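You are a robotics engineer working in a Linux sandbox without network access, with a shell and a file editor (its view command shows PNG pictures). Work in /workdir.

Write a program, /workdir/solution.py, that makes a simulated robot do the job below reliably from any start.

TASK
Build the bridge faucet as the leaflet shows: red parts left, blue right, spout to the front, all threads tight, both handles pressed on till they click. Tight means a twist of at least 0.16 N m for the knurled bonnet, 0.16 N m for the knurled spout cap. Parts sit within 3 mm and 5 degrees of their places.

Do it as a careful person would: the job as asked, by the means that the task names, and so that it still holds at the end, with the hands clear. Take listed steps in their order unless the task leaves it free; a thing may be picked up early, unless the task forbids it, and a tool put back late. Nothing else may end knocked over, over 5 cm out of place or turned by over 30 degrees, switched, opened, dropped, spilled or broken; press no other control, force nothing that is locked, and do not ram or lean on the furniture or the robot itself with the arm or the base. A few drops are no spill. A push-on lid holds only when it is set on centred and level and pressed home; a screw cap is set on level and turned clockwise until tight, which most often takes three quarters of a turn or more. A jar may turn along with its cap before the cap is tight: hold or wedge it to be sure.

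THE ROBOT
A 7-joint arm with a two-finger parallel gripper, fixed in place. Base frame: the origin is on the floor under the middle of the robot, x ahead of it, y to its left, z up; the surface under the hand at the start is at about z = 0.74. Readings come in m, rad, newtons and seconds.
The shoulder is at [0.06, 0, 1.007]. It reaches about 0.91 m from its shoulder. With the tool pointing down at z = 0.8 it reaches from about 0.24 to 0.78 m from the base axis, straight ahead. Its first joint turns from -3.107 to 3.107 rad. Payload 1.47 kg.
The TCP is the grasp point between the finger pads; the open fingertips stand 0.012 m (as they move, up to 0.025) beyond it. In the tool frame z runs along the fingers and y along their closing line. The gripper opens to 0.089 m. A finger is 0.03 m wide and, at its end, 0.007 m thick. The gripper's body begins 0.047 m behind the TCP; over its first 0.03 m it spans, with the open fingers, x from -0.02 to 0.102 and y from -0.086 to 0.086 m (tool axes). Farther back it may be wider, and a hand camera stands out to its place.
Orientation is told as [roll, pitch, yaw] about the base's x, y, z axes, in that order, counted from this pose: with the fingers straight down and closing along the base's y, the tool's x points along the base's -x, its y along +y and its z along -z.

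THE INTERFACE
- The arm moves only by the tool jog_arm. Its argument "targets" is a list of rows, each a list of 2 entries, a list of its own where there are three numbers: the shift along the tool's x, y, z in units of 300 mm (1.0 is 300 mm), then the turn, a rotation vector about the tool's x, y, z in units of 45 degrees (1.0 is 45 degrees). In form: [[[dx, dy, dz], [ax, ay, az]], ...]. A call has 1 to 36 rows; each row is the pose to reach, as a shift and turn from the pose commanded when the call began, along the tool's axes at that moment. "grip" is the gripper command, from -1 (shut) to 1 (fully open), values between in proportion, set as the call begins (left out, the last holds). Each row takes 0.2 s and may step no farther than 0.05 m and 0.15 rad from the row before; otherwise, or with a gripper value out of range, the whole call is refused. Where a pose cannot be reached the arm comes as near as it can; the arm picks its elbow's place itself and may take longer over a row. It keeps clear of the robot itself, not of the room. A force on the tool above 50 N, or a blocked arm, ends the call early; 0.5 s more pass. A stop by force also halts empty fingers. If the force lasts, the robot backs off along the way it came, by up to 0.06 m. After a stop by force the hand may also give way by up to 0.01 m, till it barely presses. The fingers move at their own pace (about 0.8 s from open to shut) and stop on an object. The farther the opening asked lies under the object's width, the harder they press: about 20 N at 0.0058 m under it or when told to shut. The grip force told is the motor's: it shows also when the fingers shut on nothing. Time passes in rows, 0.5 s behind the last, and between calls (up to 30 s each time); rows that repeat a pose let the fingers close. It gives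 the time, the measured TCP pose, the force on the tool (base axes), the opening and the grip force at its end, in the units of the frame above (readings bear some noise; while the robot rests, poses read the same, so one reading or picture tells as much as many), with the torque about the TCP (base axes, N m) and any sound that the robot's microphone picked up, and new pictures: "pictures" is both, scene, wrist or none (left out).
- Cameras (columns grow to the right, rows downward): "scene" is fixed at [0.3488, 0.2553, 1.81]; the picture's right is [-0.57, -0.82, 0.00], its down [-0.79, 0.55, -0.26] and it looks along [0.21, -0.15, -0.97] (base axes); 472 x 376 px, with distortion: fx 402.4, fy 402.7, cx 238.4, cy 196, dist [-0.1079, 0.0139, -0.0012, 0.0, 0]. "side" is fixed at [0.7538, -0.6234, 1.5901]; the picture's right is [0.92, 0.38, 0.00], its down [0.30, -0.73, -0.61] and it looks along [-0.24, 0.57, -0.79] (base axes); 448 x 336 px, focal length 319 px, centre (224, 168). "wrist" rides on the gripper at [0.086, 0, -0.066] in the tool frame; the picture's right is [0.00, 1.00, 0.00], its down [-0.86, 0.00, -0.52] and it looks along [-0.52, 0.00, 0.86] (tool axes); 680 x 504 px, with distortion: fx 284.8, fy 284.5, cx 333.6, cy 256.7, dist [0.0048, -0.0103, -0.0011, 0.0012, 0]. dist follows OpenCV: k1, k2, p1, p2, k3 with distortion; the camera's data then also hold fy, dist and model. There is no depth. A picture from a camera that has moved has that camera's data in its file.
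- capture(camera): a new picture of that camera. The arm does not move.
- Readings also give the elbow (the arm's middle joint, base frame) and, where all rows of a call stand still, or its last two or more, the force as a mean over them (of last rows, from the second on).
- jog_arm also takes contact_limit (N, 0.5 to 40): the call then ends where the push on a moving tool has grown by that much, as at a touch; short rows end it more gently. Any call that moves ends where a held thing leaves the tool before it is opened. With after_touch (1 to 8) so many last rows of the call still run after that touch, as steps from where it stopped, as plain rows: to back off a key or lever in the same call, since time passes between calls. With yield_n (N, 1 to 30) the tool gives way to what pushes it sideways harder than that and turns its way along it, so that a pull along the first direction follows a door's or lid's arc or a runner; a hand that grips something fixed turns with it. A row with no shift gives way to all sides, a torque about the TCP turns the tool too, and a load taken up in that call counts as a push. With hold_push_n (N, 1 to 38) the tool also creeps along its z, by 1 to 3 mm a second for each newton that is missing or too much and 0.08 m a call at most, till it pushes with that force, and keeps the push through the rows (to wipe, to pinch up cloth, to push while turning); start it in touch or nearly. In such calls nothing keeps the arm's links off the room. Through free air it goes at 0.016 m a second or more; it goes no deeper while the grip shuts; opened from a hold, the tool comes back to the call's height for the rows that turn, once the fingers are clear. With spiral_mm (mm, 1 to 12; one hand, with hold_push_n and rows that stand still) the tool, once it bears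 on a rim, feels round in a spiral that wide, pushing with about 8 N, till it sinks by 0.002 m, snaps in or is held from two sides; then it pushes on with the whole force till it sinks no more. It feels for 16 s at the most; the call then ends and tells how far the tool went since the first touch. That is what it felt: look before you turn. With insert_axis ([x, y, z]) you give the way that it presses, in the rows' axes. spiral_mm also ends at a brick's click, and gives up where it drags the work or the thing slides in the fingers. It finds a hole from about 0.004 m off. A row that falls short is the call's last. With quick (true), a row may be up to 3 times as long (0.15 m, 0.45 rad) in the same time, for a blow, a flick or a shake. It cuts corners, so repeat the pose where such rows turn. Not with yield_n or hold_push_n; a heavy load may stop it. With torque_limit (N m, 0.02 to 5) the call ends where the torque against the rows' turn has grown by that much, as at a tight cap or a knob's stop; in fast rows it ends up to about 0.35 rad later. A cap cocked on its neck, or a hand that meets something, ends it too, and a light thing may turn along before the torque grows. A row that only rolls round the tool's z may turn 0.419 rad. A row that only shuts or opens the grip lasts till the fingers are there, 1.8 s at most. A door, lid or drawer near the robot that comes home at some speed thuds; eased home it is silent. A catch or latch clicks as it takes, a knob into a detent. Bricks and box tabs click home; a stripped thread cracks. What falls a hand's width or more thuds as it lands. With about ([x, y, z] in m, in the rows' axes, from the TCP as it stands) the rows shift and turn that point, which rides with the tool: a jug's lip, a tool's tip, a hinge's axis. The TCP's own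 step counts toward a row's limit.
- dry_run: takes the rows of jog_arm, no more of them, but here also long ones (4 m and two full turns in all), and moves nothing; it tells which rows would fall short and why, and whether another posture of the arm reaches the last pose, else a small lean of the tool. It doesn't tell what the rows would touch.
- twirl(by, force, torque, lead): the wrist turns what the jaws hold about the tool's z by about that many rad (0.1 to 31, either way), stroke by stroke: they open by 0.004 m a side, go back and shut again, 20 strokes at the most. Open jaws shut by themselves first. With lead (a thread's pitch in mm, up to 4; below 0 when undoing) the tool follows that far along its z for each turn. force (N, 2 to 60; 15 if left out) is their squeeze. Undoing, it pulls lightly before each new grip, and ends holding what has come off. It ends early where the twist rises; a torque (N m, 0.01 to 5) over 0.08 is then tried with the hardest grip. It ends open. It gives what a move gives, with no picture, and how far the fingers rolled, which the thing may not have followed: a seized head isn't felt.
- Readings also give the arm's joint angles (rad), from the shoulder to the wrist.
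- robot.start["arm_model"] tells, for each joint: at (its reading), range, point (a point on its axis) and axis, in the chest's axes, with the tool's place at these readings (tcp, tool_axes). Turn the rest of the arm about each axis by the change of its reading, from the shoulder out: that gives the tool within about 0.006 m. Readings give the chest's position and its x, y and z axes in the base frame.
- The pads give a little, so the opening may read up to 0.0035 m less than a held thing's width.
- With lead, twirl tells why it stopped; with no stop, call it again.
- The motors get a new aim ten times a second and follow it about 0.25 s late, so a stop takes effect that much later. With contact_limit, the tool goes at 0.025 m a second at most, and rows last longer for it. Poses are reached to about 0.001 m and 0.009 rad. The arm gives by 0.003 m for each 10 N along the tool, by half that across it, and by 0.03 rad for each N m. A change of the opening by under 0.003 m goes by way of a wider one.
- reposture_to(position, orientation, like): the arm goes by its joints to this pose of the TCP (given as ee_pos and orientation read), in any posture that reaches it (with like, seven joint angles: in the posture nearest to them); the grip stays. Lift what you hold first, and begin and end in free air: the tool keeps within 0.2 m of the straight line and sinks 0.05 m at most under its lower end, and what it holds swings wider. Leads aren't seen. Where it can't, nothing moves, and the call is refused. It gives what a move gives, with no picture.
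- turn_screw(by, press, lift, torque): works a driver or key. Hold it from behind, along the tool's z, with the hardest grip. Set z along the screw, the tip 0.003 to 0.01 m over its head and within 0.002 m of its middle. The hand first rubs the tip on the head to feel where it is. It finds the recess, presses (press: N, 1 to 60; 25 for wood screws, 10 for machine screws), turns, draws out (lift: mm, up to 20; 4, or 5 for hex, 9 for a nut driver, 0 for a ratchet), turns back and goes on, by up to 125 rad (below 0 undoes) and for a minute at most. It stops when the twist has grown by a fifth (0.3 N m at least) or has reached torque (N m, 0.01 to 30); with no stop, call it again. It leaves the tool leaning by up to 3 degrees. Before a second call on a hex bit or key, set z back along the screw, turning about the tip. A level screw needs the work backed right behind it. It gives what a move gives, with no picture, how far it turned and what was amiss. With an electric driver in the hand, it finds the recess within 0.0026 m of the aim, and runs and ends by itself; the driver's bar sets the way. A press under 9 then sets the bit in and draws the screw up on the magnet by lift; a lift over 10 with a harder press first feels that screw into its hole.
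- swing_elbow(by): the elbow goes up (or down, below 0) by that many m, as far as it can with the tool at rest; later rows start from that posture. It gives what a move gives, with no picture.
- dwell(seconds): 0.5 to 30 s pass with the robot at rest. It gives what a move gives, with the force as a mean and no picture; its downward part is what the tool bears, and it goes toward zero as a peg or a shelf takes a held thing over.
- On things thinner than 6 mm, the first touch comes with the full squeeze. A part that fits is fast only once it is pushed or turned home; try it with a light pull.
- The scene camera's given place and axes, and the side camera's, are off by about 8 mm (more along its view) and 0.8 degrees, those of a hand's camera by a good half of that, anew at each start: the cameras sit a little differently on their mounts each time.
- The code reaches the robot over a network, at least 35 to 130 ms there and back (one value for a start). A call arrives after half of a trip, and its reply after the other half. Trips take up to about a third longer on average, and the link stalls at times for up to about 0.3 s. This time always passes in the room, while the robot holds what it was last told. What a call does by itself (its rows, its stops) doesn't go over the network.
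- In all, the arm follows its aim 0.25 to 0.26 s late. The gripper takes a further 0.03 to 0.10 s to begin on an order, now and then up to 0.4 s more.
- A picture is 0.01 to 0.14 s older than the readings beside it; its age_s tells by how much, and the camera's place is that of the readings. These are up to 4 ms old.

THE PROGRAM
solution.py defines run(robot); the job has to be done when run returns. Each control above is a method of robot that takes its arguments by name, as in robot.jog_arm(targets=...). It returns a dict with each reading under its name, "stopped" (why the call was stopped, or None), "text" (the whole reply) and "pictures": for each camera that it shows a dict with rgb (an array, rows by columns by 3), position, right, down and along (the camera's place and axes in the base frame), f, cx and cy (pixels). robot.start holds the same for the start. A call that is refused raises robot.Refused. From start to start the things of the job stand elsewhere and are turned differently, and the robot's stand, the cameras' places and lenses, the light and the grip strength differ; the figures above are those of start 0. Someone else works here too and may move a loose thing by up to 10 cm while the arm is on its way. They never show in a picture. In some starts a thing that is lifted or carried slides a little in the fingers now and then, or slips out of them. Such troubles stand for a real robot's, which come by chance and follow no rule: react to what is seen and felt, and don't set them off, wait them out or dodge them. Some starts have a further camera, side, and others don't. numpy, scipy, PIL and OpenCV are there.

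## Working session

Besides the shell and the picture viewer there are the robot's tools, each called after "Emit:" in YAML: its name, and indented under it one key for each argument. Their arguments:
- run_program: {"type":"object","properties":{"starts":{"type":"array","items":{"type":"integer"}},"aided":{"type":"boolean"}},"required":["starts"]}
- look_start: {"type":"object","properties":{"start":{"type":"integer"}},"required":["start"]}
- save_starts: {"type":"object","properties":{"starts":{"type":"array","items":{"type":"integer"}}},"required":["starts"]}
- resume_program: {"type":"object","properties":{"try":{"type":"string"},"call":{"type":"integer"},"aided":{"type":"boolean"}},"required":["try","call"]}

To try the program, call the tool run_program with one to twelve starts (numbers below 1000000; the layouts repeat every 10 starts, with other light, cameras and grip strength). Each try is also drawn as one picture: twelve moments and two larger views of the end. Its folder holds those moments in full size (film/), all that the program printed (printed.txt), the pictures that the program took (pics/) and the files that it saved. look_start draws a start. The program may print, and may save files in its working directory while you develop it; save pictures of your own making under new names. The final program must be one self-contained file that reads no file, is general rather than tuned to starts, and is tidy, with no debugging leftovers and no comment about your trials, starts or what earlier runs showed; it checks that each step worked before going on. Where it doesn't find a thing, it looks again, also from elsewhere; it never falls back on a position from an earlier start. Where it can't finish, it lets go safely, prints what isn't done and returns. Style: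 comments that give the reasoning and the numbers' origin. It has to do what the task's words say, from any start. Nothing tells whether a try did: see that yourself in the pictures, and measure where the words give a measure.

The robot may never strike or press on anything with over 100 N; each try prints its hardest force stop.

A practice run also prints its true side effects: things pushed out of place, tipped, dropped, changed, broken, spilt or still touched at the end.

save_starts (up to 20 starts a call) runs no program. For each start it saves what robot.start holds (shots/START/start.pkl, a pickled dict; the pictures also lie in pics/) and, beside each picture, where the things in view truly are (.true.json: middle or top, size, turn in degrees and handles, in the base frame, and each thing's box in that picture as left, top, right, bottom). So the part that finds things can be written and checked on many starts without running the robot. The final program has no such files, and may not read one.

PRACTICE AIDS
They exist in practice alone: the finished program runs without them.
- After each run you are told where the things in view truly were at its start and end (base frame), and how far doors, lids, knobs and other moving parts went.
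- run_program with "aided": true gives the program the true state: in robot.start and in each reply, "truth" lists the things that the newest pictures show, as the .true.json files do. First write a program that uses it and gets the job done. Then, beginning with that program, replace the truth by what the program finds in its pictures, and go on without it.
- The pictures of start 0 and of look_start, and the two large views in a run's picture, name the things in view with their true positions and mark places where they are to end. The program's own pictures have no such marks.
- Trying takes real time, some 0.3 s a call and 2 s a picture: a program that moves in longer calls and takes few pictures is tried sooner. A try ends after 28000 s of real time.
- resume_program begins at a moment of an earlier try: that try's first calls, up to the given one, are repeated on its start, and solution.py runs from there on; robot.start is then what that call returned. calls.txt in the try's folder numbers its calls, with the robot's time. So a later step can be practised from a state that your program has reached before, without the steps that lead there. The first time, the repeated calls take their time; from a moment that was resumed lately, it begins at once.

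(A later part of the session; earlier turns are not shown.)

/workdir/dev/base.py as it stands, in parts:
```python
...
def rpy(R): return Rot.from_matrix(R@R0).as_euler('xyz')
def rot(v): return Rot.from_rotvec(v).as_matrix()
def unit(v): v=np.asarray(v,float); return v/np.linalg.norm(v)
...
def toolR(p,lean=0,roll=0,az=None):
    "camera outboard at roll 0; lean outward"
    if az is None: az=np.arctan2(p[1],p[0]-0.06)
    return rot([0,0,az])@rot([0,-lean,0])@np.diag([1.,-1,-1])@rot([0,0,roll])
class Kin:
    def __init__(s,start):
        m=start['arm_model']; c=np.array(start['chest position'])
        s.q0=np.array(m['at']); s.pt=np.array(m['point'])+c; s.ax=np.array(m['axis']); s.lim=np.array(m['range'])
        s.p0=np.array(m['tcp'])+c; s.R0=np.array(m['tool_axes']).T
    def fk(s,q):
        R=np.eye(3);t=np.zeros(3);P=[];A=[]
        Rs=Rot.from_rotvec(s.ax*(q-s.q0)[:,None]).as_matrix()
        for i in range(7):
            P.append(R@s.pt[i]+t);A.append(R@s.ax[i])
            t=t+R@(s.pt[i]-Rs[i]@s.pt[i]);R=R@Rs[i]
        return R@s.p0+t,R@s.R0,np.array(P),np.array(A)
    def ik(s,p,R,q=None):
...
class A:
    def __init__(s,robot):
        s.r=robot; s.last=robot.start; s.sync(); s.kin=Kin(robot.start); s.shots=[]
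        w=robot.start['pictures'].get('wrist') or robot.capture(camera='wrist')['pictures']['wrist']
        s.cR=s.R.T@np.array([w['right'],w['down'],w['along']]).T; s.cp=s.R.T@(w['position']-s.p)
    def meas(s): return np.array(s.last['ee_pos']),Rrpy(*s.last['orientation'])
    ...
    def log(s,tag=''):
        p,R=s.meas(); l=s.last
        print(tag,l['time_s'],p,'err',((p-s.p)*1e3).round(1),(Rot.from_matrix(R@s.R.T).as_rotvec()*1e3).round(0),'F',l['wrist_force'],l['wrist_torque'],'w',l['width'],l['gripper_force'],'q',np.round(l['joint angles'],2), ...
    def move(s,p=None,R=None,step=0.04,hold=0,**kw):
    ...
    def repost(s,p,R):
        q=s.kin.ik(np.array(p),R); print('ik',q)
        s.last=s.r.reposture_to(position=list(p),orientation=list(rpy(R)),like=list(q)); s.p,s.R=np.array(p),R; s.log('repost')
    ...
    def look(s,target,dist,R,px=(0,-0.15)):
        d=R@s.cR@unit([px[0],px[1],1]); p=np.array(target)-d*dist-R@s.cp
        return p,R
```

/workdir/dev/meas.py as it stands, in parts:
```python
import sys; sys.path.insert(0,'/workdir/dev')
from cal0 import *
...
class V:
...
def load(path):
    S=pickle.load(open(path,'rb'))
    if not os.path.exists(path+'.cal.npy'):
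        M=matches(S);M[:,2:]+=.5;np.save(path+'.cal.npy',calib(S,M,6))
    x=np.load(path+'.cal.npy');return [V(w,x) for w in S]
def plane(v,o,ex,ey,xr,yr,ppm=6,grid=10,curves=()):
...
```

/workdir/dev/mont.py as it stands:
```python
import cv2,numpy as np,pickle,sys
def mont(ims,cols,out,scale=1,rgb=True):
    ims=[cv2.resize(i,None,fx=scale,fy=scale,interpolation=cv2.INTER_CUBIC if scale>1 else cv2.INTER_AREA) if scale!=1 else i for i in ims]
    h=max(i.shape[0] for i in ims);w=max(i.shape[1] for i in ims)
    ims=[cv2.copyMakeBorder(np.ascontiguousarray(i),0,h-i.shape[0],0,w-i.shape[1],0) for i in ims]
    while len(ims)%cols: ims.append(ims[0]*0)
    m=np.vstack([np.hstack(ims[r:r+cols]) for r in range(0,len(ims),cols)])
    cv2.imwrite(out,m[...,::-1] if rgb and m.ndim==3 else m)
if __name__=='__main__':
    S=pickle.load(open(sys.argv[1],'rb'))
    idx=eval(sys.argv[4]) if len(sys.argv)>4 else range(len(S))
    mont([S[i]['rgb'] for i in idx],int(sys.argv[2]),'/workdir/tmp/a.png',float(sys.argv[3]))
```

View /workdir/tmp/a.png

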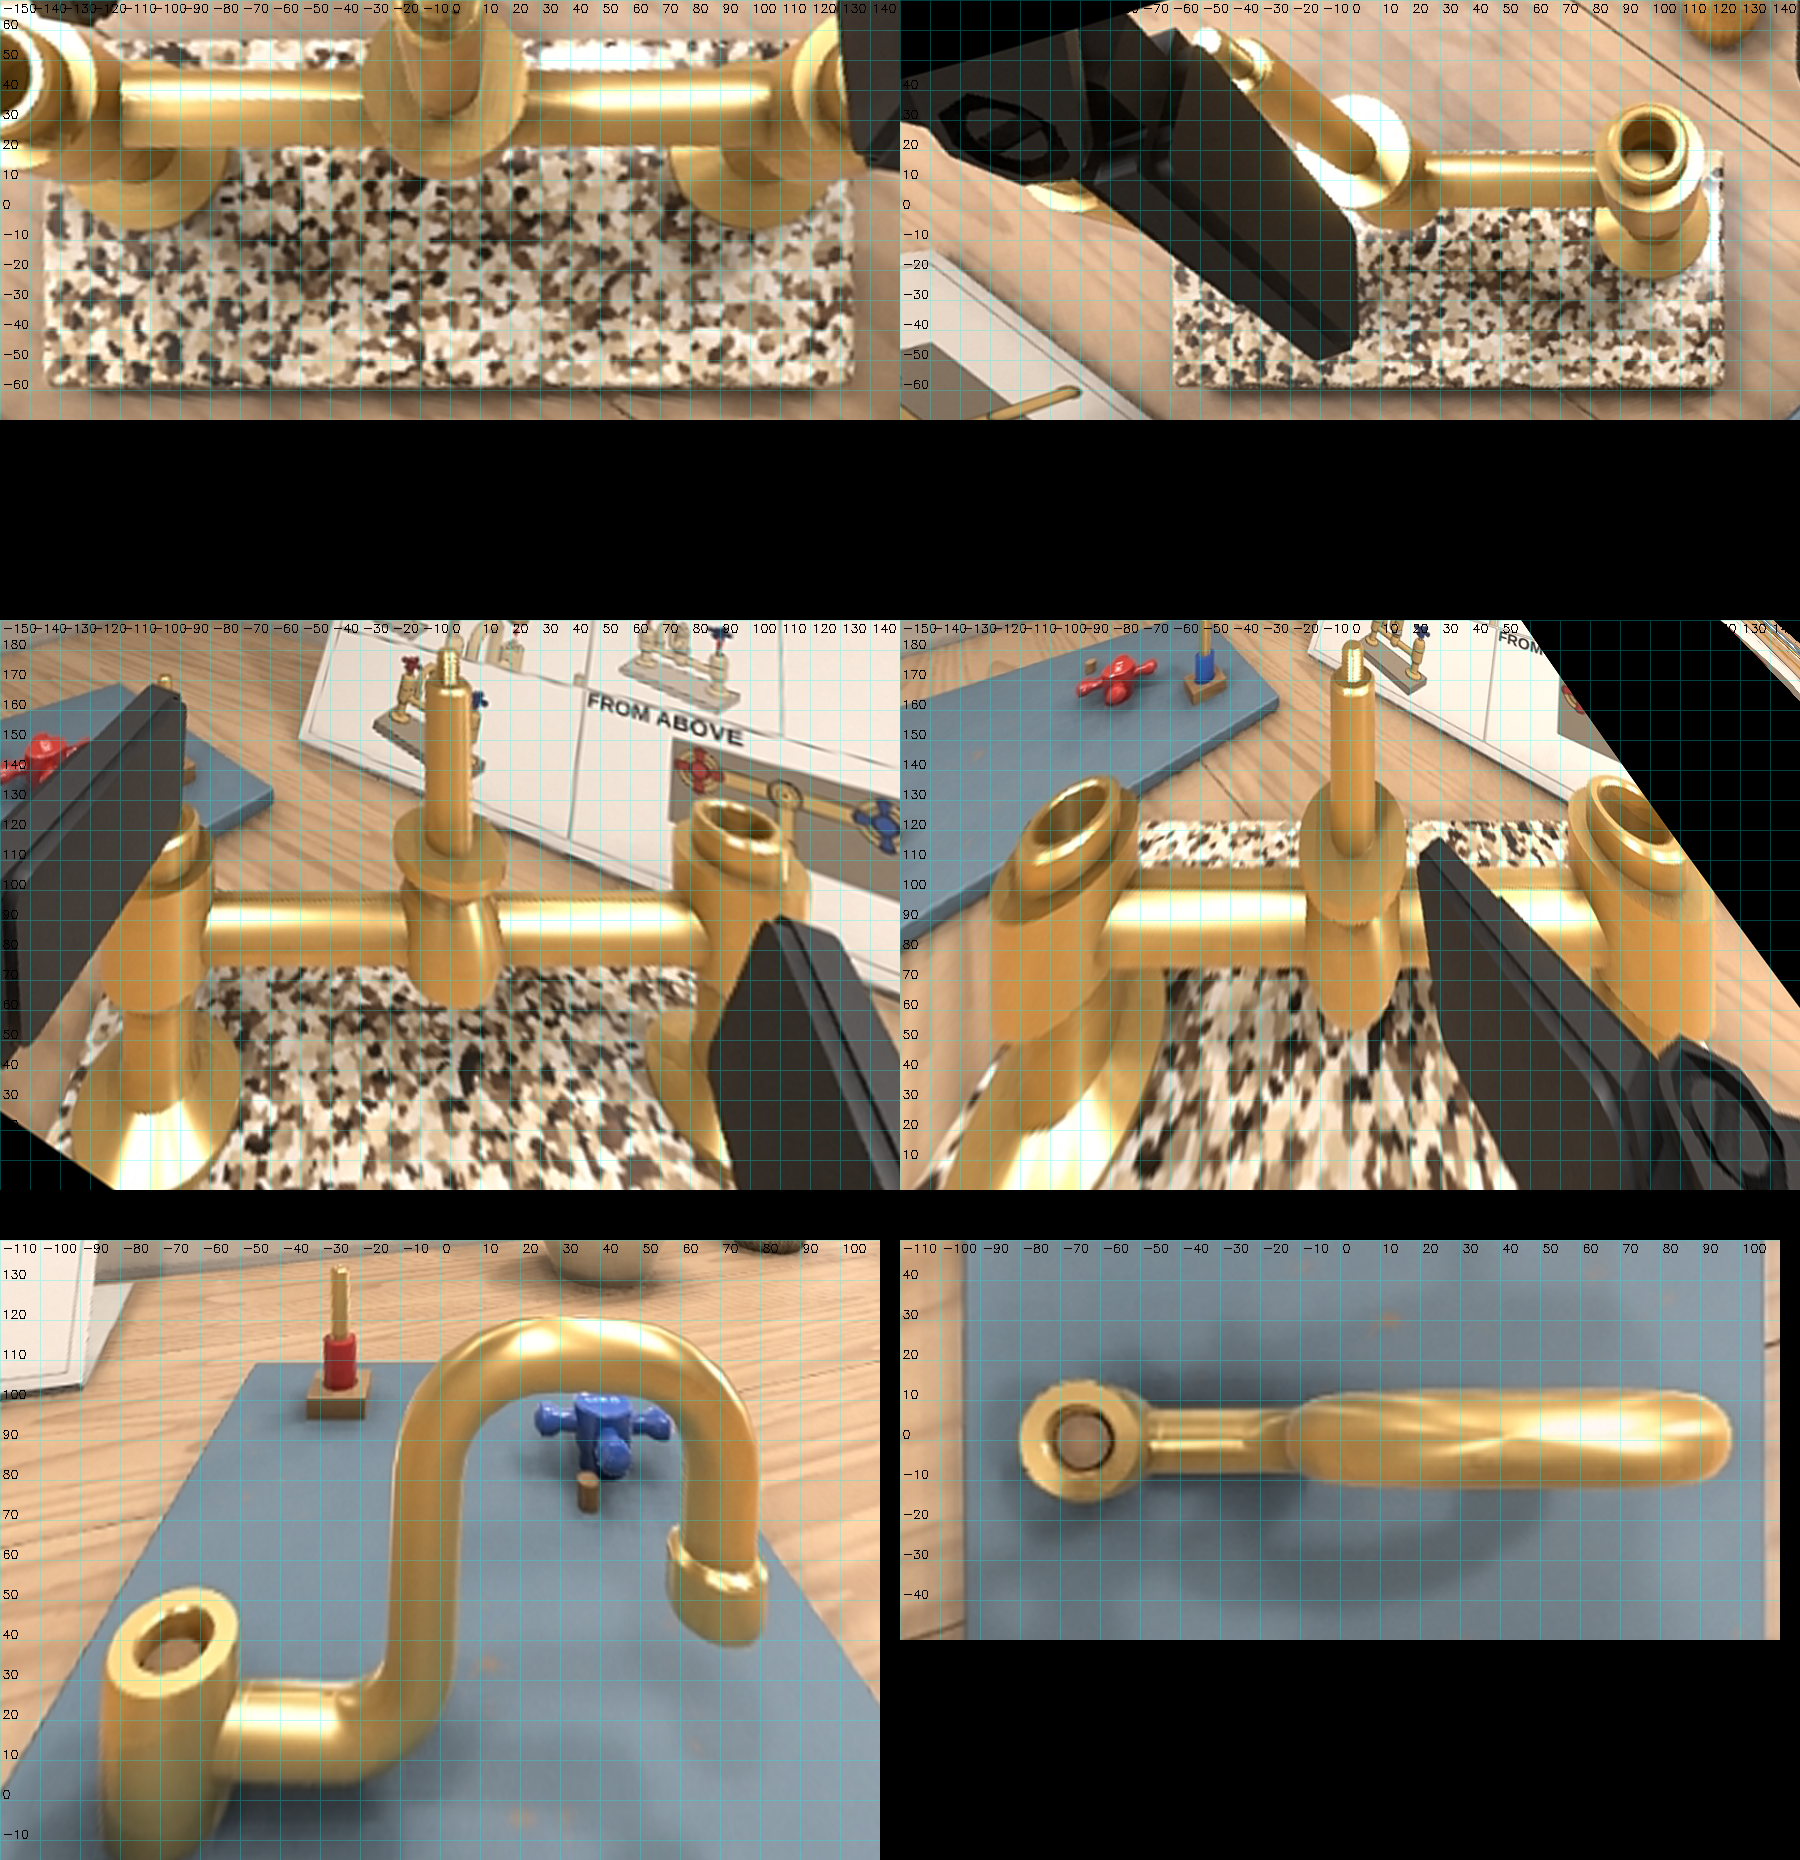

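```bash
cd /workdir && cat > solution.py <<'EOF'
import sys; sys.path.insert(0,'/workdir/dev')
from base import *
def run(robot):
    a=A(robot)
    sc=robot.start['pictures']['scene']
    p=np.array([0.45,0,1.15]); a.repost(p,toolR(p))
    out=[]
    def snap():
        a.move()
        w=robot.capture(camera='scene')['pictures']['scene']; w['tool']=a.meas(); w['width']=a.last['width']; w['q']=a.last['joint angles']; out.append(w); pickle.dump(out,open('hand.pkl','wb'))
    for dist,off in ((0.3,0.06),(0.55,0.25)):
        c=sc['position']+sc['along']*dist
        z=unit([c[0]-0.06,c[1],0]); z=unit(z-sc['along']*(z@sc['along']))
        x=-unit(sc['along']); R=np.array([x,np.cross(z,x),z]).T
        R=Rot.from_matrix(R).as_matrix()
        a.repost(c+z*off,R); snap()
        a.move(R=R@rot([0,0,np.pi/2])); snap()
        if dist==0.3:
            a.move(R=R@rot([0,0,2.95]),grip=-0.2); snap()
            a.move(R=R,grip=-0.2); snap(); a.move(grip=1)
EOF
```

```text
(no output)
```

Emit:
run_program:
  starts: [0]

```text
start 0: the program crashed; ended at 22 s after 14 calls; force stops 0; side effects: none; picture: runs/005_start0/film.png
truly, at the start (base frame, m): faucet body on its granite slab middle [0.67, 0.083, 0.829], turned 126.0 degrees; red cartridge middle [0.728, -0.282, 0.791], turned -109.0 degrees; blue cartridge middle [0.722, 0.308, 0.791], turned -99.0 degrees; porcelain collar middle [0.524, 0.306, 0.761], turned -34.0 degrees; swan neck spout middle [0.536, -0.272, 0.815], turned -19.0 degrees; knurled bonnet middle [0.478, 0.11, 0.757], turned 77.0 degrees; hot handle middle [0.667, 0.366, 0.769], turned 70.0 degrees; knurled bonnet middle [0.493, -0.116, 0.757], turned -78.0 degrees; cold handle middle [0.636, -0.386, 0.769], turned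 -114.0 degrees; knurled spout cap middle [0.423, 0.422, 0.752], turned 73.0 degrees; spout board middle [0.604, -0.303, 0.764], turned -109.0 degrees
truly, at the end (base frame, m): faucet body on its granite slab middle [0.67, 0.083, 0.829], turned 126.0 degrees; red cartridge middle [0.728, -0.282, 0.791], turned -109.0 degrees; blue cartridge middle [0.722, 0.308, 0.791], turned -99.0 degrees; porcelain collar middle [0.524, 0.306, 0.761], turned -34.0 degrees; swan neck spout middle [0.536, -0.272, 0.815], turned -19.0 degrees; knurled bonnet middle [0.478, 0.11, 0.757], turned 77.0 degrees; hot handle middle [0.667, 0.366, 0.769], turned 70.0 degrees; knurled bonnet middle [0.493, -0.116, 0.757], turned -78.0 degrees; cold handle middle [0.636, -0.386, 0.769], turned -114.0 degrees; knurled spout cap middle [0.423, 0.422, 0.752], turned 73.0 degrees
   1.62  0.  ] None {}
ik [ 0.34860534 -0.49196609  0.17651255  1.8591837   0.5223895   0.10199242
 -0.6721912 ]
repost 5.8 [0.4624 0.2424 1.5275] err [-0.6 -0.5  1.1] [-2.  1. -1.] F [-0.2, -1.4, 0.4] [-0.03, -0.01, 0.01] w 0.0889 0.1 q [ 0.37 -0.49  0.16  1.86  0.47  0.1  -0.63] None {}
move 6.6 [0.4626 0.2427 1.5264] err [-0.4 -0.2 -0. ] [ 2.  1. -2.] F [-0.1, -1.5, -0.3] [-0.04, 0.04, -0.01] w 0.0889 0.1 q [ 0.37 -0.49  0.16  1.87  0.47  0.1  -0.63] None {'mean force': [-0.25, -0.05, -0.42]}
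move 9.8 [0.4622 0.2428 1.5267] err [-0.8 -0.1  0.3] [ 5. -1. -0.] F [-0.5, -0.6, 0.1] [0.01, -0.02, -0.05] w 0.0889 0.0 q [ 0.05 -0.52  0.38  1.81  0.94  0.2   0.61] None {}
move 10.6 [0.4624 0.2426 1.5267] err [-0.6 -0.3  0.3] [ 2. -2. -2.] F [0.0, 0.3, -0.3] [-0.01, 0.01, 0.0] w 0.0889 0.1 q [ 0.05 -0.52  0.38  1.81  0.94  0.2   0.61] None {'mean force': [0.27, -0.06, -0.21]}
move 13.3 [0.4627 0.2423 1.5262] err [-0.3 -0.6 -0.2] [2. 1. 1.] F [-0.3, -0.2, 0.6] [0.01, 0.02, 0.0] w 0.0354 0.0 q [-0.22 -0.58  0.51  1.77  1.21  0.33  1.84] None {}
move 14.2 [0.4628 0.2423 1.5262] err [-0.2 -0.6 -0.2] [0. 2. 2.] F [0.3, 0.9, -0.7] [0.02, 0.04, -0.01] w 0.0354 0.1 q [-0.22 -0.58  0.51  1.77  1.21  0.33  1.84] None {'mean force': [0.19, 0.43, -0.17]}
move 19.5 [0.4621 0.2429 1.5259] err [-0.9  0.  -0.5] [-0.  0. -2.] F [0.8, 0.2, 0.4] [0.01, -0.02, -0.01] w 0.0354 0.0 q [ 0.35 -0.5   0.18  1.86  0.52  0.1  -0.66] None {}
move 20.3 [0.4621 0.2431 1.5261] err [-0.9  0.2 -0.3] [-0.  0. -0.] F [0.3, 0.7, -0.5] [-0.01, 0.0, -0.01] w 0.0354 0.1 q [ 0.35 -0.5   0.18  1.86  0.52  0.1  -0.66] None {'mean force': [0.03, -0.42, -0.17]}
move 21.9 [0.4621 0.2431 1.5261] err [-0.9  0.2 -0.3] [ 0.  0. -2.] F [0.7, 0.3, 0.0] [0.01, 0.02, -0.01] w 0.089 0.0 q [ 0.35 -0.5   0.18  1.86  0.52  0.1  -0.66] None {'mean force': [-0.09, 0.04, 0.02]}
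ik None
Traceback (most recent call last):
  File "solution.py", line 16, in run
    a.repost(c+z*off,R); snap()
    ~~~~~~~~^^^^^^^^^^^
  File "/workdir/dev/base.py", line 60, in repost
    s.last=s.r.reposture_to(position=list(p),orientation=list(rpy(R)),like=list(q)); s.p,s.R=np.array(p),R; s.log('repost')
                                                                           ~~~~^^^
TypeError: 'NoneType' object is not iterable
```

```bash
cd /workdir && python3 - <<'EOF'
import sys; sys.path.insert(0,'/workdir/dev')
from meas import *
S=pickle.load(open('runs/005_start0/hand.pkl','rb'));ims=[]
for i,w in enumerate(S):
    v=V(w,np.zeros(6));p,R=w['tool']
    ims.append(plane(v,p,R[:,2],R[:,0] if i==1 else R[:,1],(-220,40),(-110,130),2.6,20))
mont(ims,2,'tmp/a.png')
EOF
```

```text
(no output)
```

View /workdir/tmp/a.png

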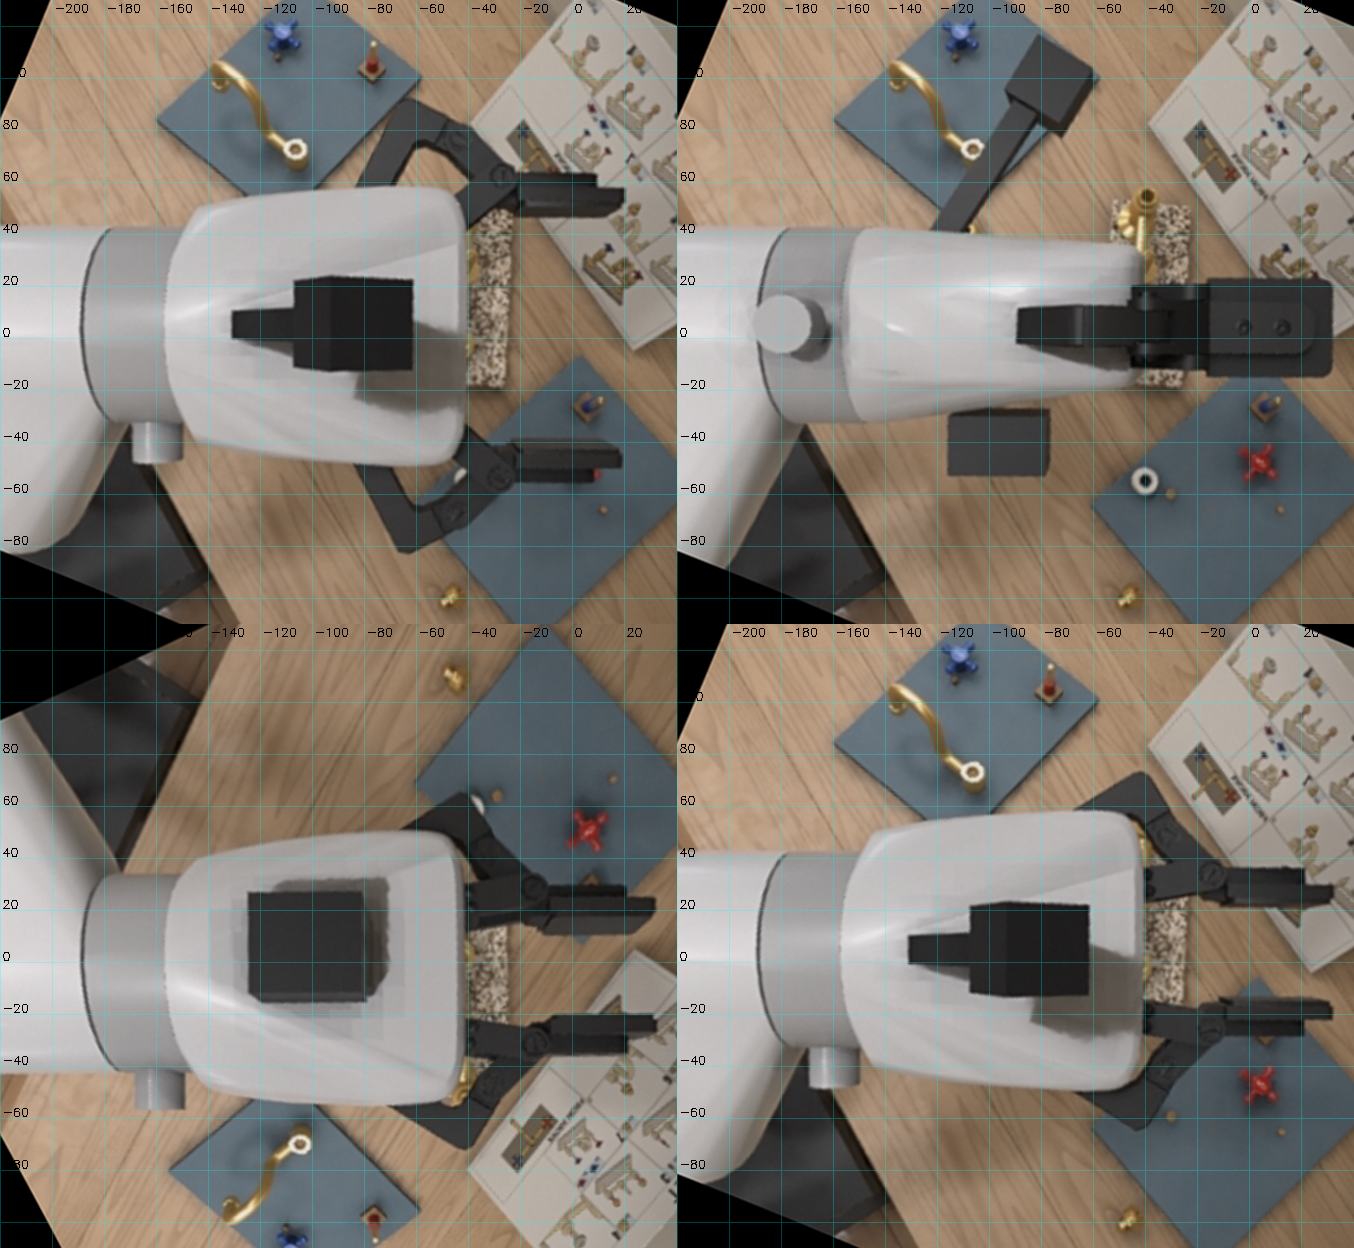

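```bash
cd /workdir
python3 - <<'EOF'
import sys; sys.path.insert(0,'/workdir/dev')
from base import *
import re
k=Kin(pickle.load(open('shots/0/start.pkl','rb')))
Q=[];T=[]
for l in open('runs/004_start0/printed.txt'):
    m=re.search(r' q \[([^\]]*)\]',l)
    if m: Q.append(np.array(m.group(1).split(),float));T.append(float(l.split()[1]))
n=0
for a,b,t0,t1 in zip(Q,Q[1:],T,T[1:]):
    if abs(a-b).max()<0.3: continue
    p0,R0_,_,_=k.fk(a);p1,R1,_,_=k.fk(b);rv=Rot.from_matrix(R1@R0_.T).as_rotvec();q=a.copy()
    for s in np.linspace(0,1,60)[1:]:
        for _ in range(2):
            p,R,P,A_=k.fk(q);e=np.r_[p0+(p1-p0)*s-p,Rot.from_matrix(rot(rv*s)@R0_@R.T).as_rotvec()]
            J=np.vstack([np.cross(A_,p-P).T,A_.T]);q=q+np.linalg.pinv(J)@e
    n+=1
    if n%2: print(round(t1-t0,1),a,b,(q-b).round(2),np.linalg.norm(k.fk(q)[2][3]-k.fk(b)[2][3]).round(3))
print(k.fk(np.array([0,0,0,1.57,0,1.57,0]))[2].round(4))
EOF
```

```text
1.4 [-0.   -0.29  0.    1.96  0.    1.48 -0.  ] [-0.   -0.49 -0.    2.37  0.    0.77 -0.01] [ 0. -0. -0. -0. -0.  0.  0.] 0.0
3.1 [-0.31 -0.17 -0.27  2.17 -0.08  0.63  0.06] [-0.36  0.03 -0.16  1.94  0.    1.08  1.5 ] [ 0.  0. -0.  0.  0. -0. -0.] 0.0
4.9 [-0.03  0.06  0.14  1.88 -0.    1.2   2.8 ] [-0.    0.    0.2   1.96  0.    1.07 -0.  ] [-0.02  0.    0.02 -0.   -0.    0.   -0.  ] 0.0
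2.6 [ 0.    0.01  0.2   1.96 -0.    1.08 -1.5 ] [ 0.1  -0.19  0.47  2.17  0.15  0.64 -0.11] [-0.01 -0.    0.01 -0.    0.    0.   -0.  ] 0.001
1.3 [ 0.1   0.38  0.48  1.64 -0.22  0.97  0.14] [ 0.14  0.37  0.45  1.81 -0.33  0.46  0.23] [-0.  0.  0. -0. -0.  0.  0.] 0.0
1.8 [ 0.33  0.63  0.19  1.87 -0.54  0.12  0.43] [ 0.16  0.38  0.43  1.8  -0.33  0.46  0.23] [-0.    0.    0.01 -0.   -0.    0.    0.  ] 0.001
1.9 [-0.55  0.59  1.    2.22 -0.4  -0.39 -0.28] [-0.24  1.04  0.65  2.1  -0.42 -0.71 -0.52] [-0.01  0.01  0.01  0.    0.01  0.   -0.02] 0.003
3.3 [-0.54  0.57  0.98  2.23 -0.44 -0.39 -0.22] [ 0.52  1.07  0.    0.42 -0.03  1.56  0.88] [-0.01 -0.03  0.03  0.05 -0.03 -0.02  0.01] 0.008
1.9 [ 0.52  1.11  0.    0.82 -0.03  1.12  0.89] [ 0.52  1.03 -0.    0.48 -0.02  1.53  0.88] [-0. -0.  0.  0. -0. -0.  0.] 0.0
1.7 [ 0.58  0.53 -0.4   2.2  -0.52 -0.98  0.37] [ 0.56  0.92 -0.34  2.02 -0.35 -1.13  0.28] [ 0.    0.   -0.01 -0.    0.   -0.    0.  ] 0.001
1.8 [ 0.59  0.54 -0.4   2.15 -0.52 -0.92  0.37] [ 1.45  0.53 -0.96  2.08  0.42 -0.07  0.17] [-0.01 -0.01 -0.    0.01 -0.08 -0.    0.07] 0.003
1.8 [ 1.1   0.77 -0.55  2.06  0.4  -0.38  0.26] [ 1.46  0.52 -0.97  2.08  0.45 -0.07  0.15] [-0.   -0.   -0.    0.   -0.01 -0.    0.01] 0.0
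2.8 [ 0.68  0.84 -0.48  0.96  0.41  1.1  -0.17] [ 1.13 -0.16 -0.56  2.42 -0.22  0.3   0.16] [-0.03  0.    0.03  0.    0.01 -0.   -0.01] 0.002
1.9 [ 0.25  0.41  0.5   2.44  0.8  -0.33 -0.76] [ 1.3  -0.19 -0.74  2.42 -0.33  0.31  0.24] [-0.03  0.    0.03  0.    0.02 -0.   -0.01] 0.002
1.6 [ 1.21  0.42 -0.78  1.61  0.32  1.23 -0.21] [ 1.14  0.68 -0.65  1.79  0.54  0.84 -0.35] [-0.01 -0.01  0.02  0.   -0.01 -0.    0.01] 0.003
2.6 [ 1.21  0.43 -0.78  1.62  0.32  1.22 -0.22] [ 1.09  0.33 -0.56  1.67  0.2   1.19 -1.4 ] [ 0.02  0.   -0.02 -0.    0.01  0.   -0.01] 0.002
1.8 [ 1.06  0.59 -0.5   1.86  0.38  0.78 -1.52] [ 1.13  0.33 -0.6   1.67  0.2   1.19 -1.4 ] [ 0.  0. -0. -0.  0.  0. -0.] 0.0
1.7 [ 1.22 -0.15 -0.37  2.43 -0.15  0.3   0.1 ] [ 0.6   0.41  0.39  2.46  0.61 -0.32 -0.59] [ 0.09 -0.02 -0.13  0.02 -0.2   0.01  0.2 ] 0.009
1.4 [ 1.52 -0.18 -0.68  2.42 -0.3   0.31  0.22] [ 1.4   0.42 -0.67  1.58  0.27  1.23 -0.18] [ 0.02  0.01 -0.03 -0.    0.01  0.   -0.01] 0.003
1.8 [ 1.34  0.67 -0.54  1.78  0.46  0.8  -0.29] [ 1.4   0.41 -0.66  1.6   0.26  1.21 -0.17] [ 0.01  0.   -0.01 -0.    0.01  0.   -0.  ] 0.001
2.4 [ 1.29  0.32 -0.46  1.67  0.16  1.18 -1.38] [ 1.22  0.58 -0.37  1.86  0.3   0.74 -1.47] [ 0.01  0.   -0.01 -0.    0.01  0.   -0.01] 0.002
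5.1 [ 1.26  0.32 -0.44  1.67  0.15  1.18 -1.38] [ 1.55  0.42 -0.87  1.66  0.33  1.22  1.04] [-0.03 -0.01  0.04  0.   -0.02 -0.01  0.01] 0.005
1.8 [ 1.43  0.68 -0.69  1.83  0.57  0.82  0.89] [ 1.55  0.4  -0.86  1.67  0.32  1.21  1.05] [ 0.01  0.   -0.01 -0.    0.    0.   -0.  ] 0.001
1.8 [ 1.81  0.44 -1.16  1.75  0.44  1.22  2.28] [ 1.64  0.72 -0.89  1.91  0.74  0.86  2.1 ] [-0.   -0.    0.01  0.   -0.01 -0.    0.  ] 0.001
4.6 [ 1.8   0.45 -1.16  1.74  0.44  1.23  2.27] [ 2.47  0.48 -1.9   2.7  -0.81 -0.72  0.91] [ 0. -0. -0.  0.  0.  0. -0.] 0.0
1.9 [ 1.71  1.11 -0.86  2.58 -0.14 -1.28  0.85] [ 2.49  0.44 -1.92  2.72 -0.78 -0.7   0.86] [-0.  0.  0. -0. -0. -0.  0.] 0.001
2.1 [ 2.09  0.52 -2.24  2.38 -2.19 -0.76  2.16] [ 1.31  0.47 -1.25  2.83 -0.84 -0.65  0.85] [-0.19 -0.19  0.26  0.05  0.3   0.12 -0.34] 0.056
1.9 [ 1.95  0.61 -2.18  2.41 -2.06 -0.85  2.03] [ 0.68  0.88 -0.97  1.1  -2.52 -1.66  2.72] [ 0.1   0.15 -0.35  0.04  0.26 -0.11 -0.16] 0.034
1.7 [ 0.7   1.04 -0.9   1.32 -2.4  -1.33  2.64] [ 0.63  0.87 -0.88  1.05 -2.56 -1.65  2.77] [ 0.04  0.04 -0.11  0.01  0.08 -0.03 -0.05] 0.009
1.6 [ 0.78  0.49 -0.69  1.49 -2.83 -1.28  1.64] [ 0.68  0.68 -0.55  1.72 -2.7  -0.87  1.52] [ 0.01  0.   -0.02  0.    0.02 -0.   -0.01] 0.002
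3.8 [ 0.75  0.48 -0.65  1.49 -2.85 -1.27  1.65] [ 1.04  1.08 -1.69  1.6  -2.07 -1.65  3.06] [-0.1  -0.43  0.54 -0.07 -0.48  0.3   0.35] 0.103
1.8 [ 1.61  0.26 -2.19  2.74 -1.61 -1.16  0.64] [ 1.94 -0.86 -2.6   2.87 -0.96 -0.76 -0.78] [ 0.01  0.   -0.01 -0.   -0.01 -0.01  0.01] 0.003
1.7 [ 1.5   0.29 -2.08  2.75 -1.58 -1.2   0.63] [ 2.16 -0.91 -2.36  1.65 -2.26 -1.    0.97] [ 0.02  0.01 -0.03  0.    0.03 -0.01 -0.02] 0.005
2.2 [ 3.06 -0.68 -2.82  1.13 -2.91 -0.98  2.22] [ 1.4  -1.18 -1.43  2.69 -2.58  0.46  1.47] [-0.    0.04  0.01 -0.01 -0.02 -0.02  0.05] 0.011
1.9 [ 1.41 -1.18 -1.42  2.68 -2.57  0.46  1.46] [ 1.98 -1.12 -1.85  1.94 -2.66 -0.55  1.24] [-0.   -0.01  0.01 -0.   -0.02  0.    0.02] 0.002
2.3 [ 1.98 -1.15 -1.88  1.97 -2.54 -0.53  1.03] [ 3.04 -0.41 -2.79  1.52 -3.01 -0.74  2.65] [ 0.03  0.   -0.04  0.    0.03 -0.   -0.02] 0.003
2.6 [ 1.99 -1.21 -2.16  2.66 -0.73 -1.42 -0.74] [ 2.17 -0.27 -2.03  2.09 -0.12  0.41 -0.3 ] [-0.02 -0.01  0.02 -0.   -0.02  0.    0.02] 0.003
1.6 [ 0.41 -0.43 -1.32  3.03 -0.45 -0.8  -0.3 ] [ 1.34 -0.97 -2.32  2.9  -0.42 -1.22 -0.88] [ 0.  0. -0. -0. -0. -0.  0.] 0.001
1.6 [ 0.39 -0.4  -1.3   3.03 -0.47 -0.81 -0.26] [ 0.3  -0.24 -0.86  2.43 -0.12  0.34 -0.17] [ 0.01 -0.   -0.01 -0.   -0.01  0.    0.01] 0.001
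[[ 6.0100e-02 -1.0000e-04  1.0069e+00]
 [ 6.0100e-02 -1.0000e-04  1.0069e+00]
 [ 6.0100e-02 -1.0000e-04  1.2999e+00]
 [ 1.1260e-01 -1.0000e-04  1.2999e+00]
 [ 4.5510e-01 -2.0000e-04  1.3776e+00]
 [ 4.5510e-01 -2.0000e-04  1.3776e+00]
 [ 5.3130e-01 -1.0000e-04  1.2808e+00]]
```

```bash
cd /workdir && cat > solution.py <<'EOF'
import sys; sys.path.insert(0,'/workdir/dev')
from base import *
A.log=lambda s,t='': s.last['stopped'] and print(s.last['stopped'])
def run(robot):
    a=A(robot)
    def go(p,R):
        q=a.kin.ik(np.array(p),R)
        if q is None: return False
        try: a.last=robot.reposture_to(position=list(p),orientation=list(rpy(R)),like=list(q))
        except robot.Refused as e: print('refused',e); return False
        a.p,a.R=np.array(p),R; a.log(); return True
    for az,r,z,lean,roll in [(0,0.42,1.1,0.5,0),(-0.65,0.48,1.08,0.5,0),(-0.35,0.66,1.05,0.35,0),(0.0,0.66,1.05,0.35,0),(0.35,0.66,1.05,0.35,0),(0.65,0.48,1.08,0.5,0)]:
        p=np.array([0.06+r*np.cos(az),r*np.sin(az),z])
        if go(p,toolR(p,lean,roll)): a.snap('survey')
        else: print('no',az,r)
    T={(t['name'],round(t['centre'][0],2),round(t['centre'][1],1)):t for s in a.shots for t in s['truth']}
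    for t in sorted(T.values(),key=lambda t:-t['centre'][1]):
        if not any(k in t['name'] for k in ('cartridge','handle','porcelain','knurled','swan','faucet')): continue
        c=np.array(t['centre'])
        for roll in ((-1.6,0,1.6,2.9) if 'faucet' in t['name'] else (-1.3,1.3)):
            for lean in (0,0.2,0.4,0.6):
                R=toolR(c,lean,roll); d=R@a.cR[:,2]
                dist=(0.975+(R@a.cp)[2]-c[2])/-d[2]
                p,R=a.look(c,dist,R,(0,0))
                if max(p[0],(p+R@a.cp)[0])<0.82 and go(p,R): a.snap(t['name']); break
    print(len(a.shots))
EOF
```

```text
(no output)
```

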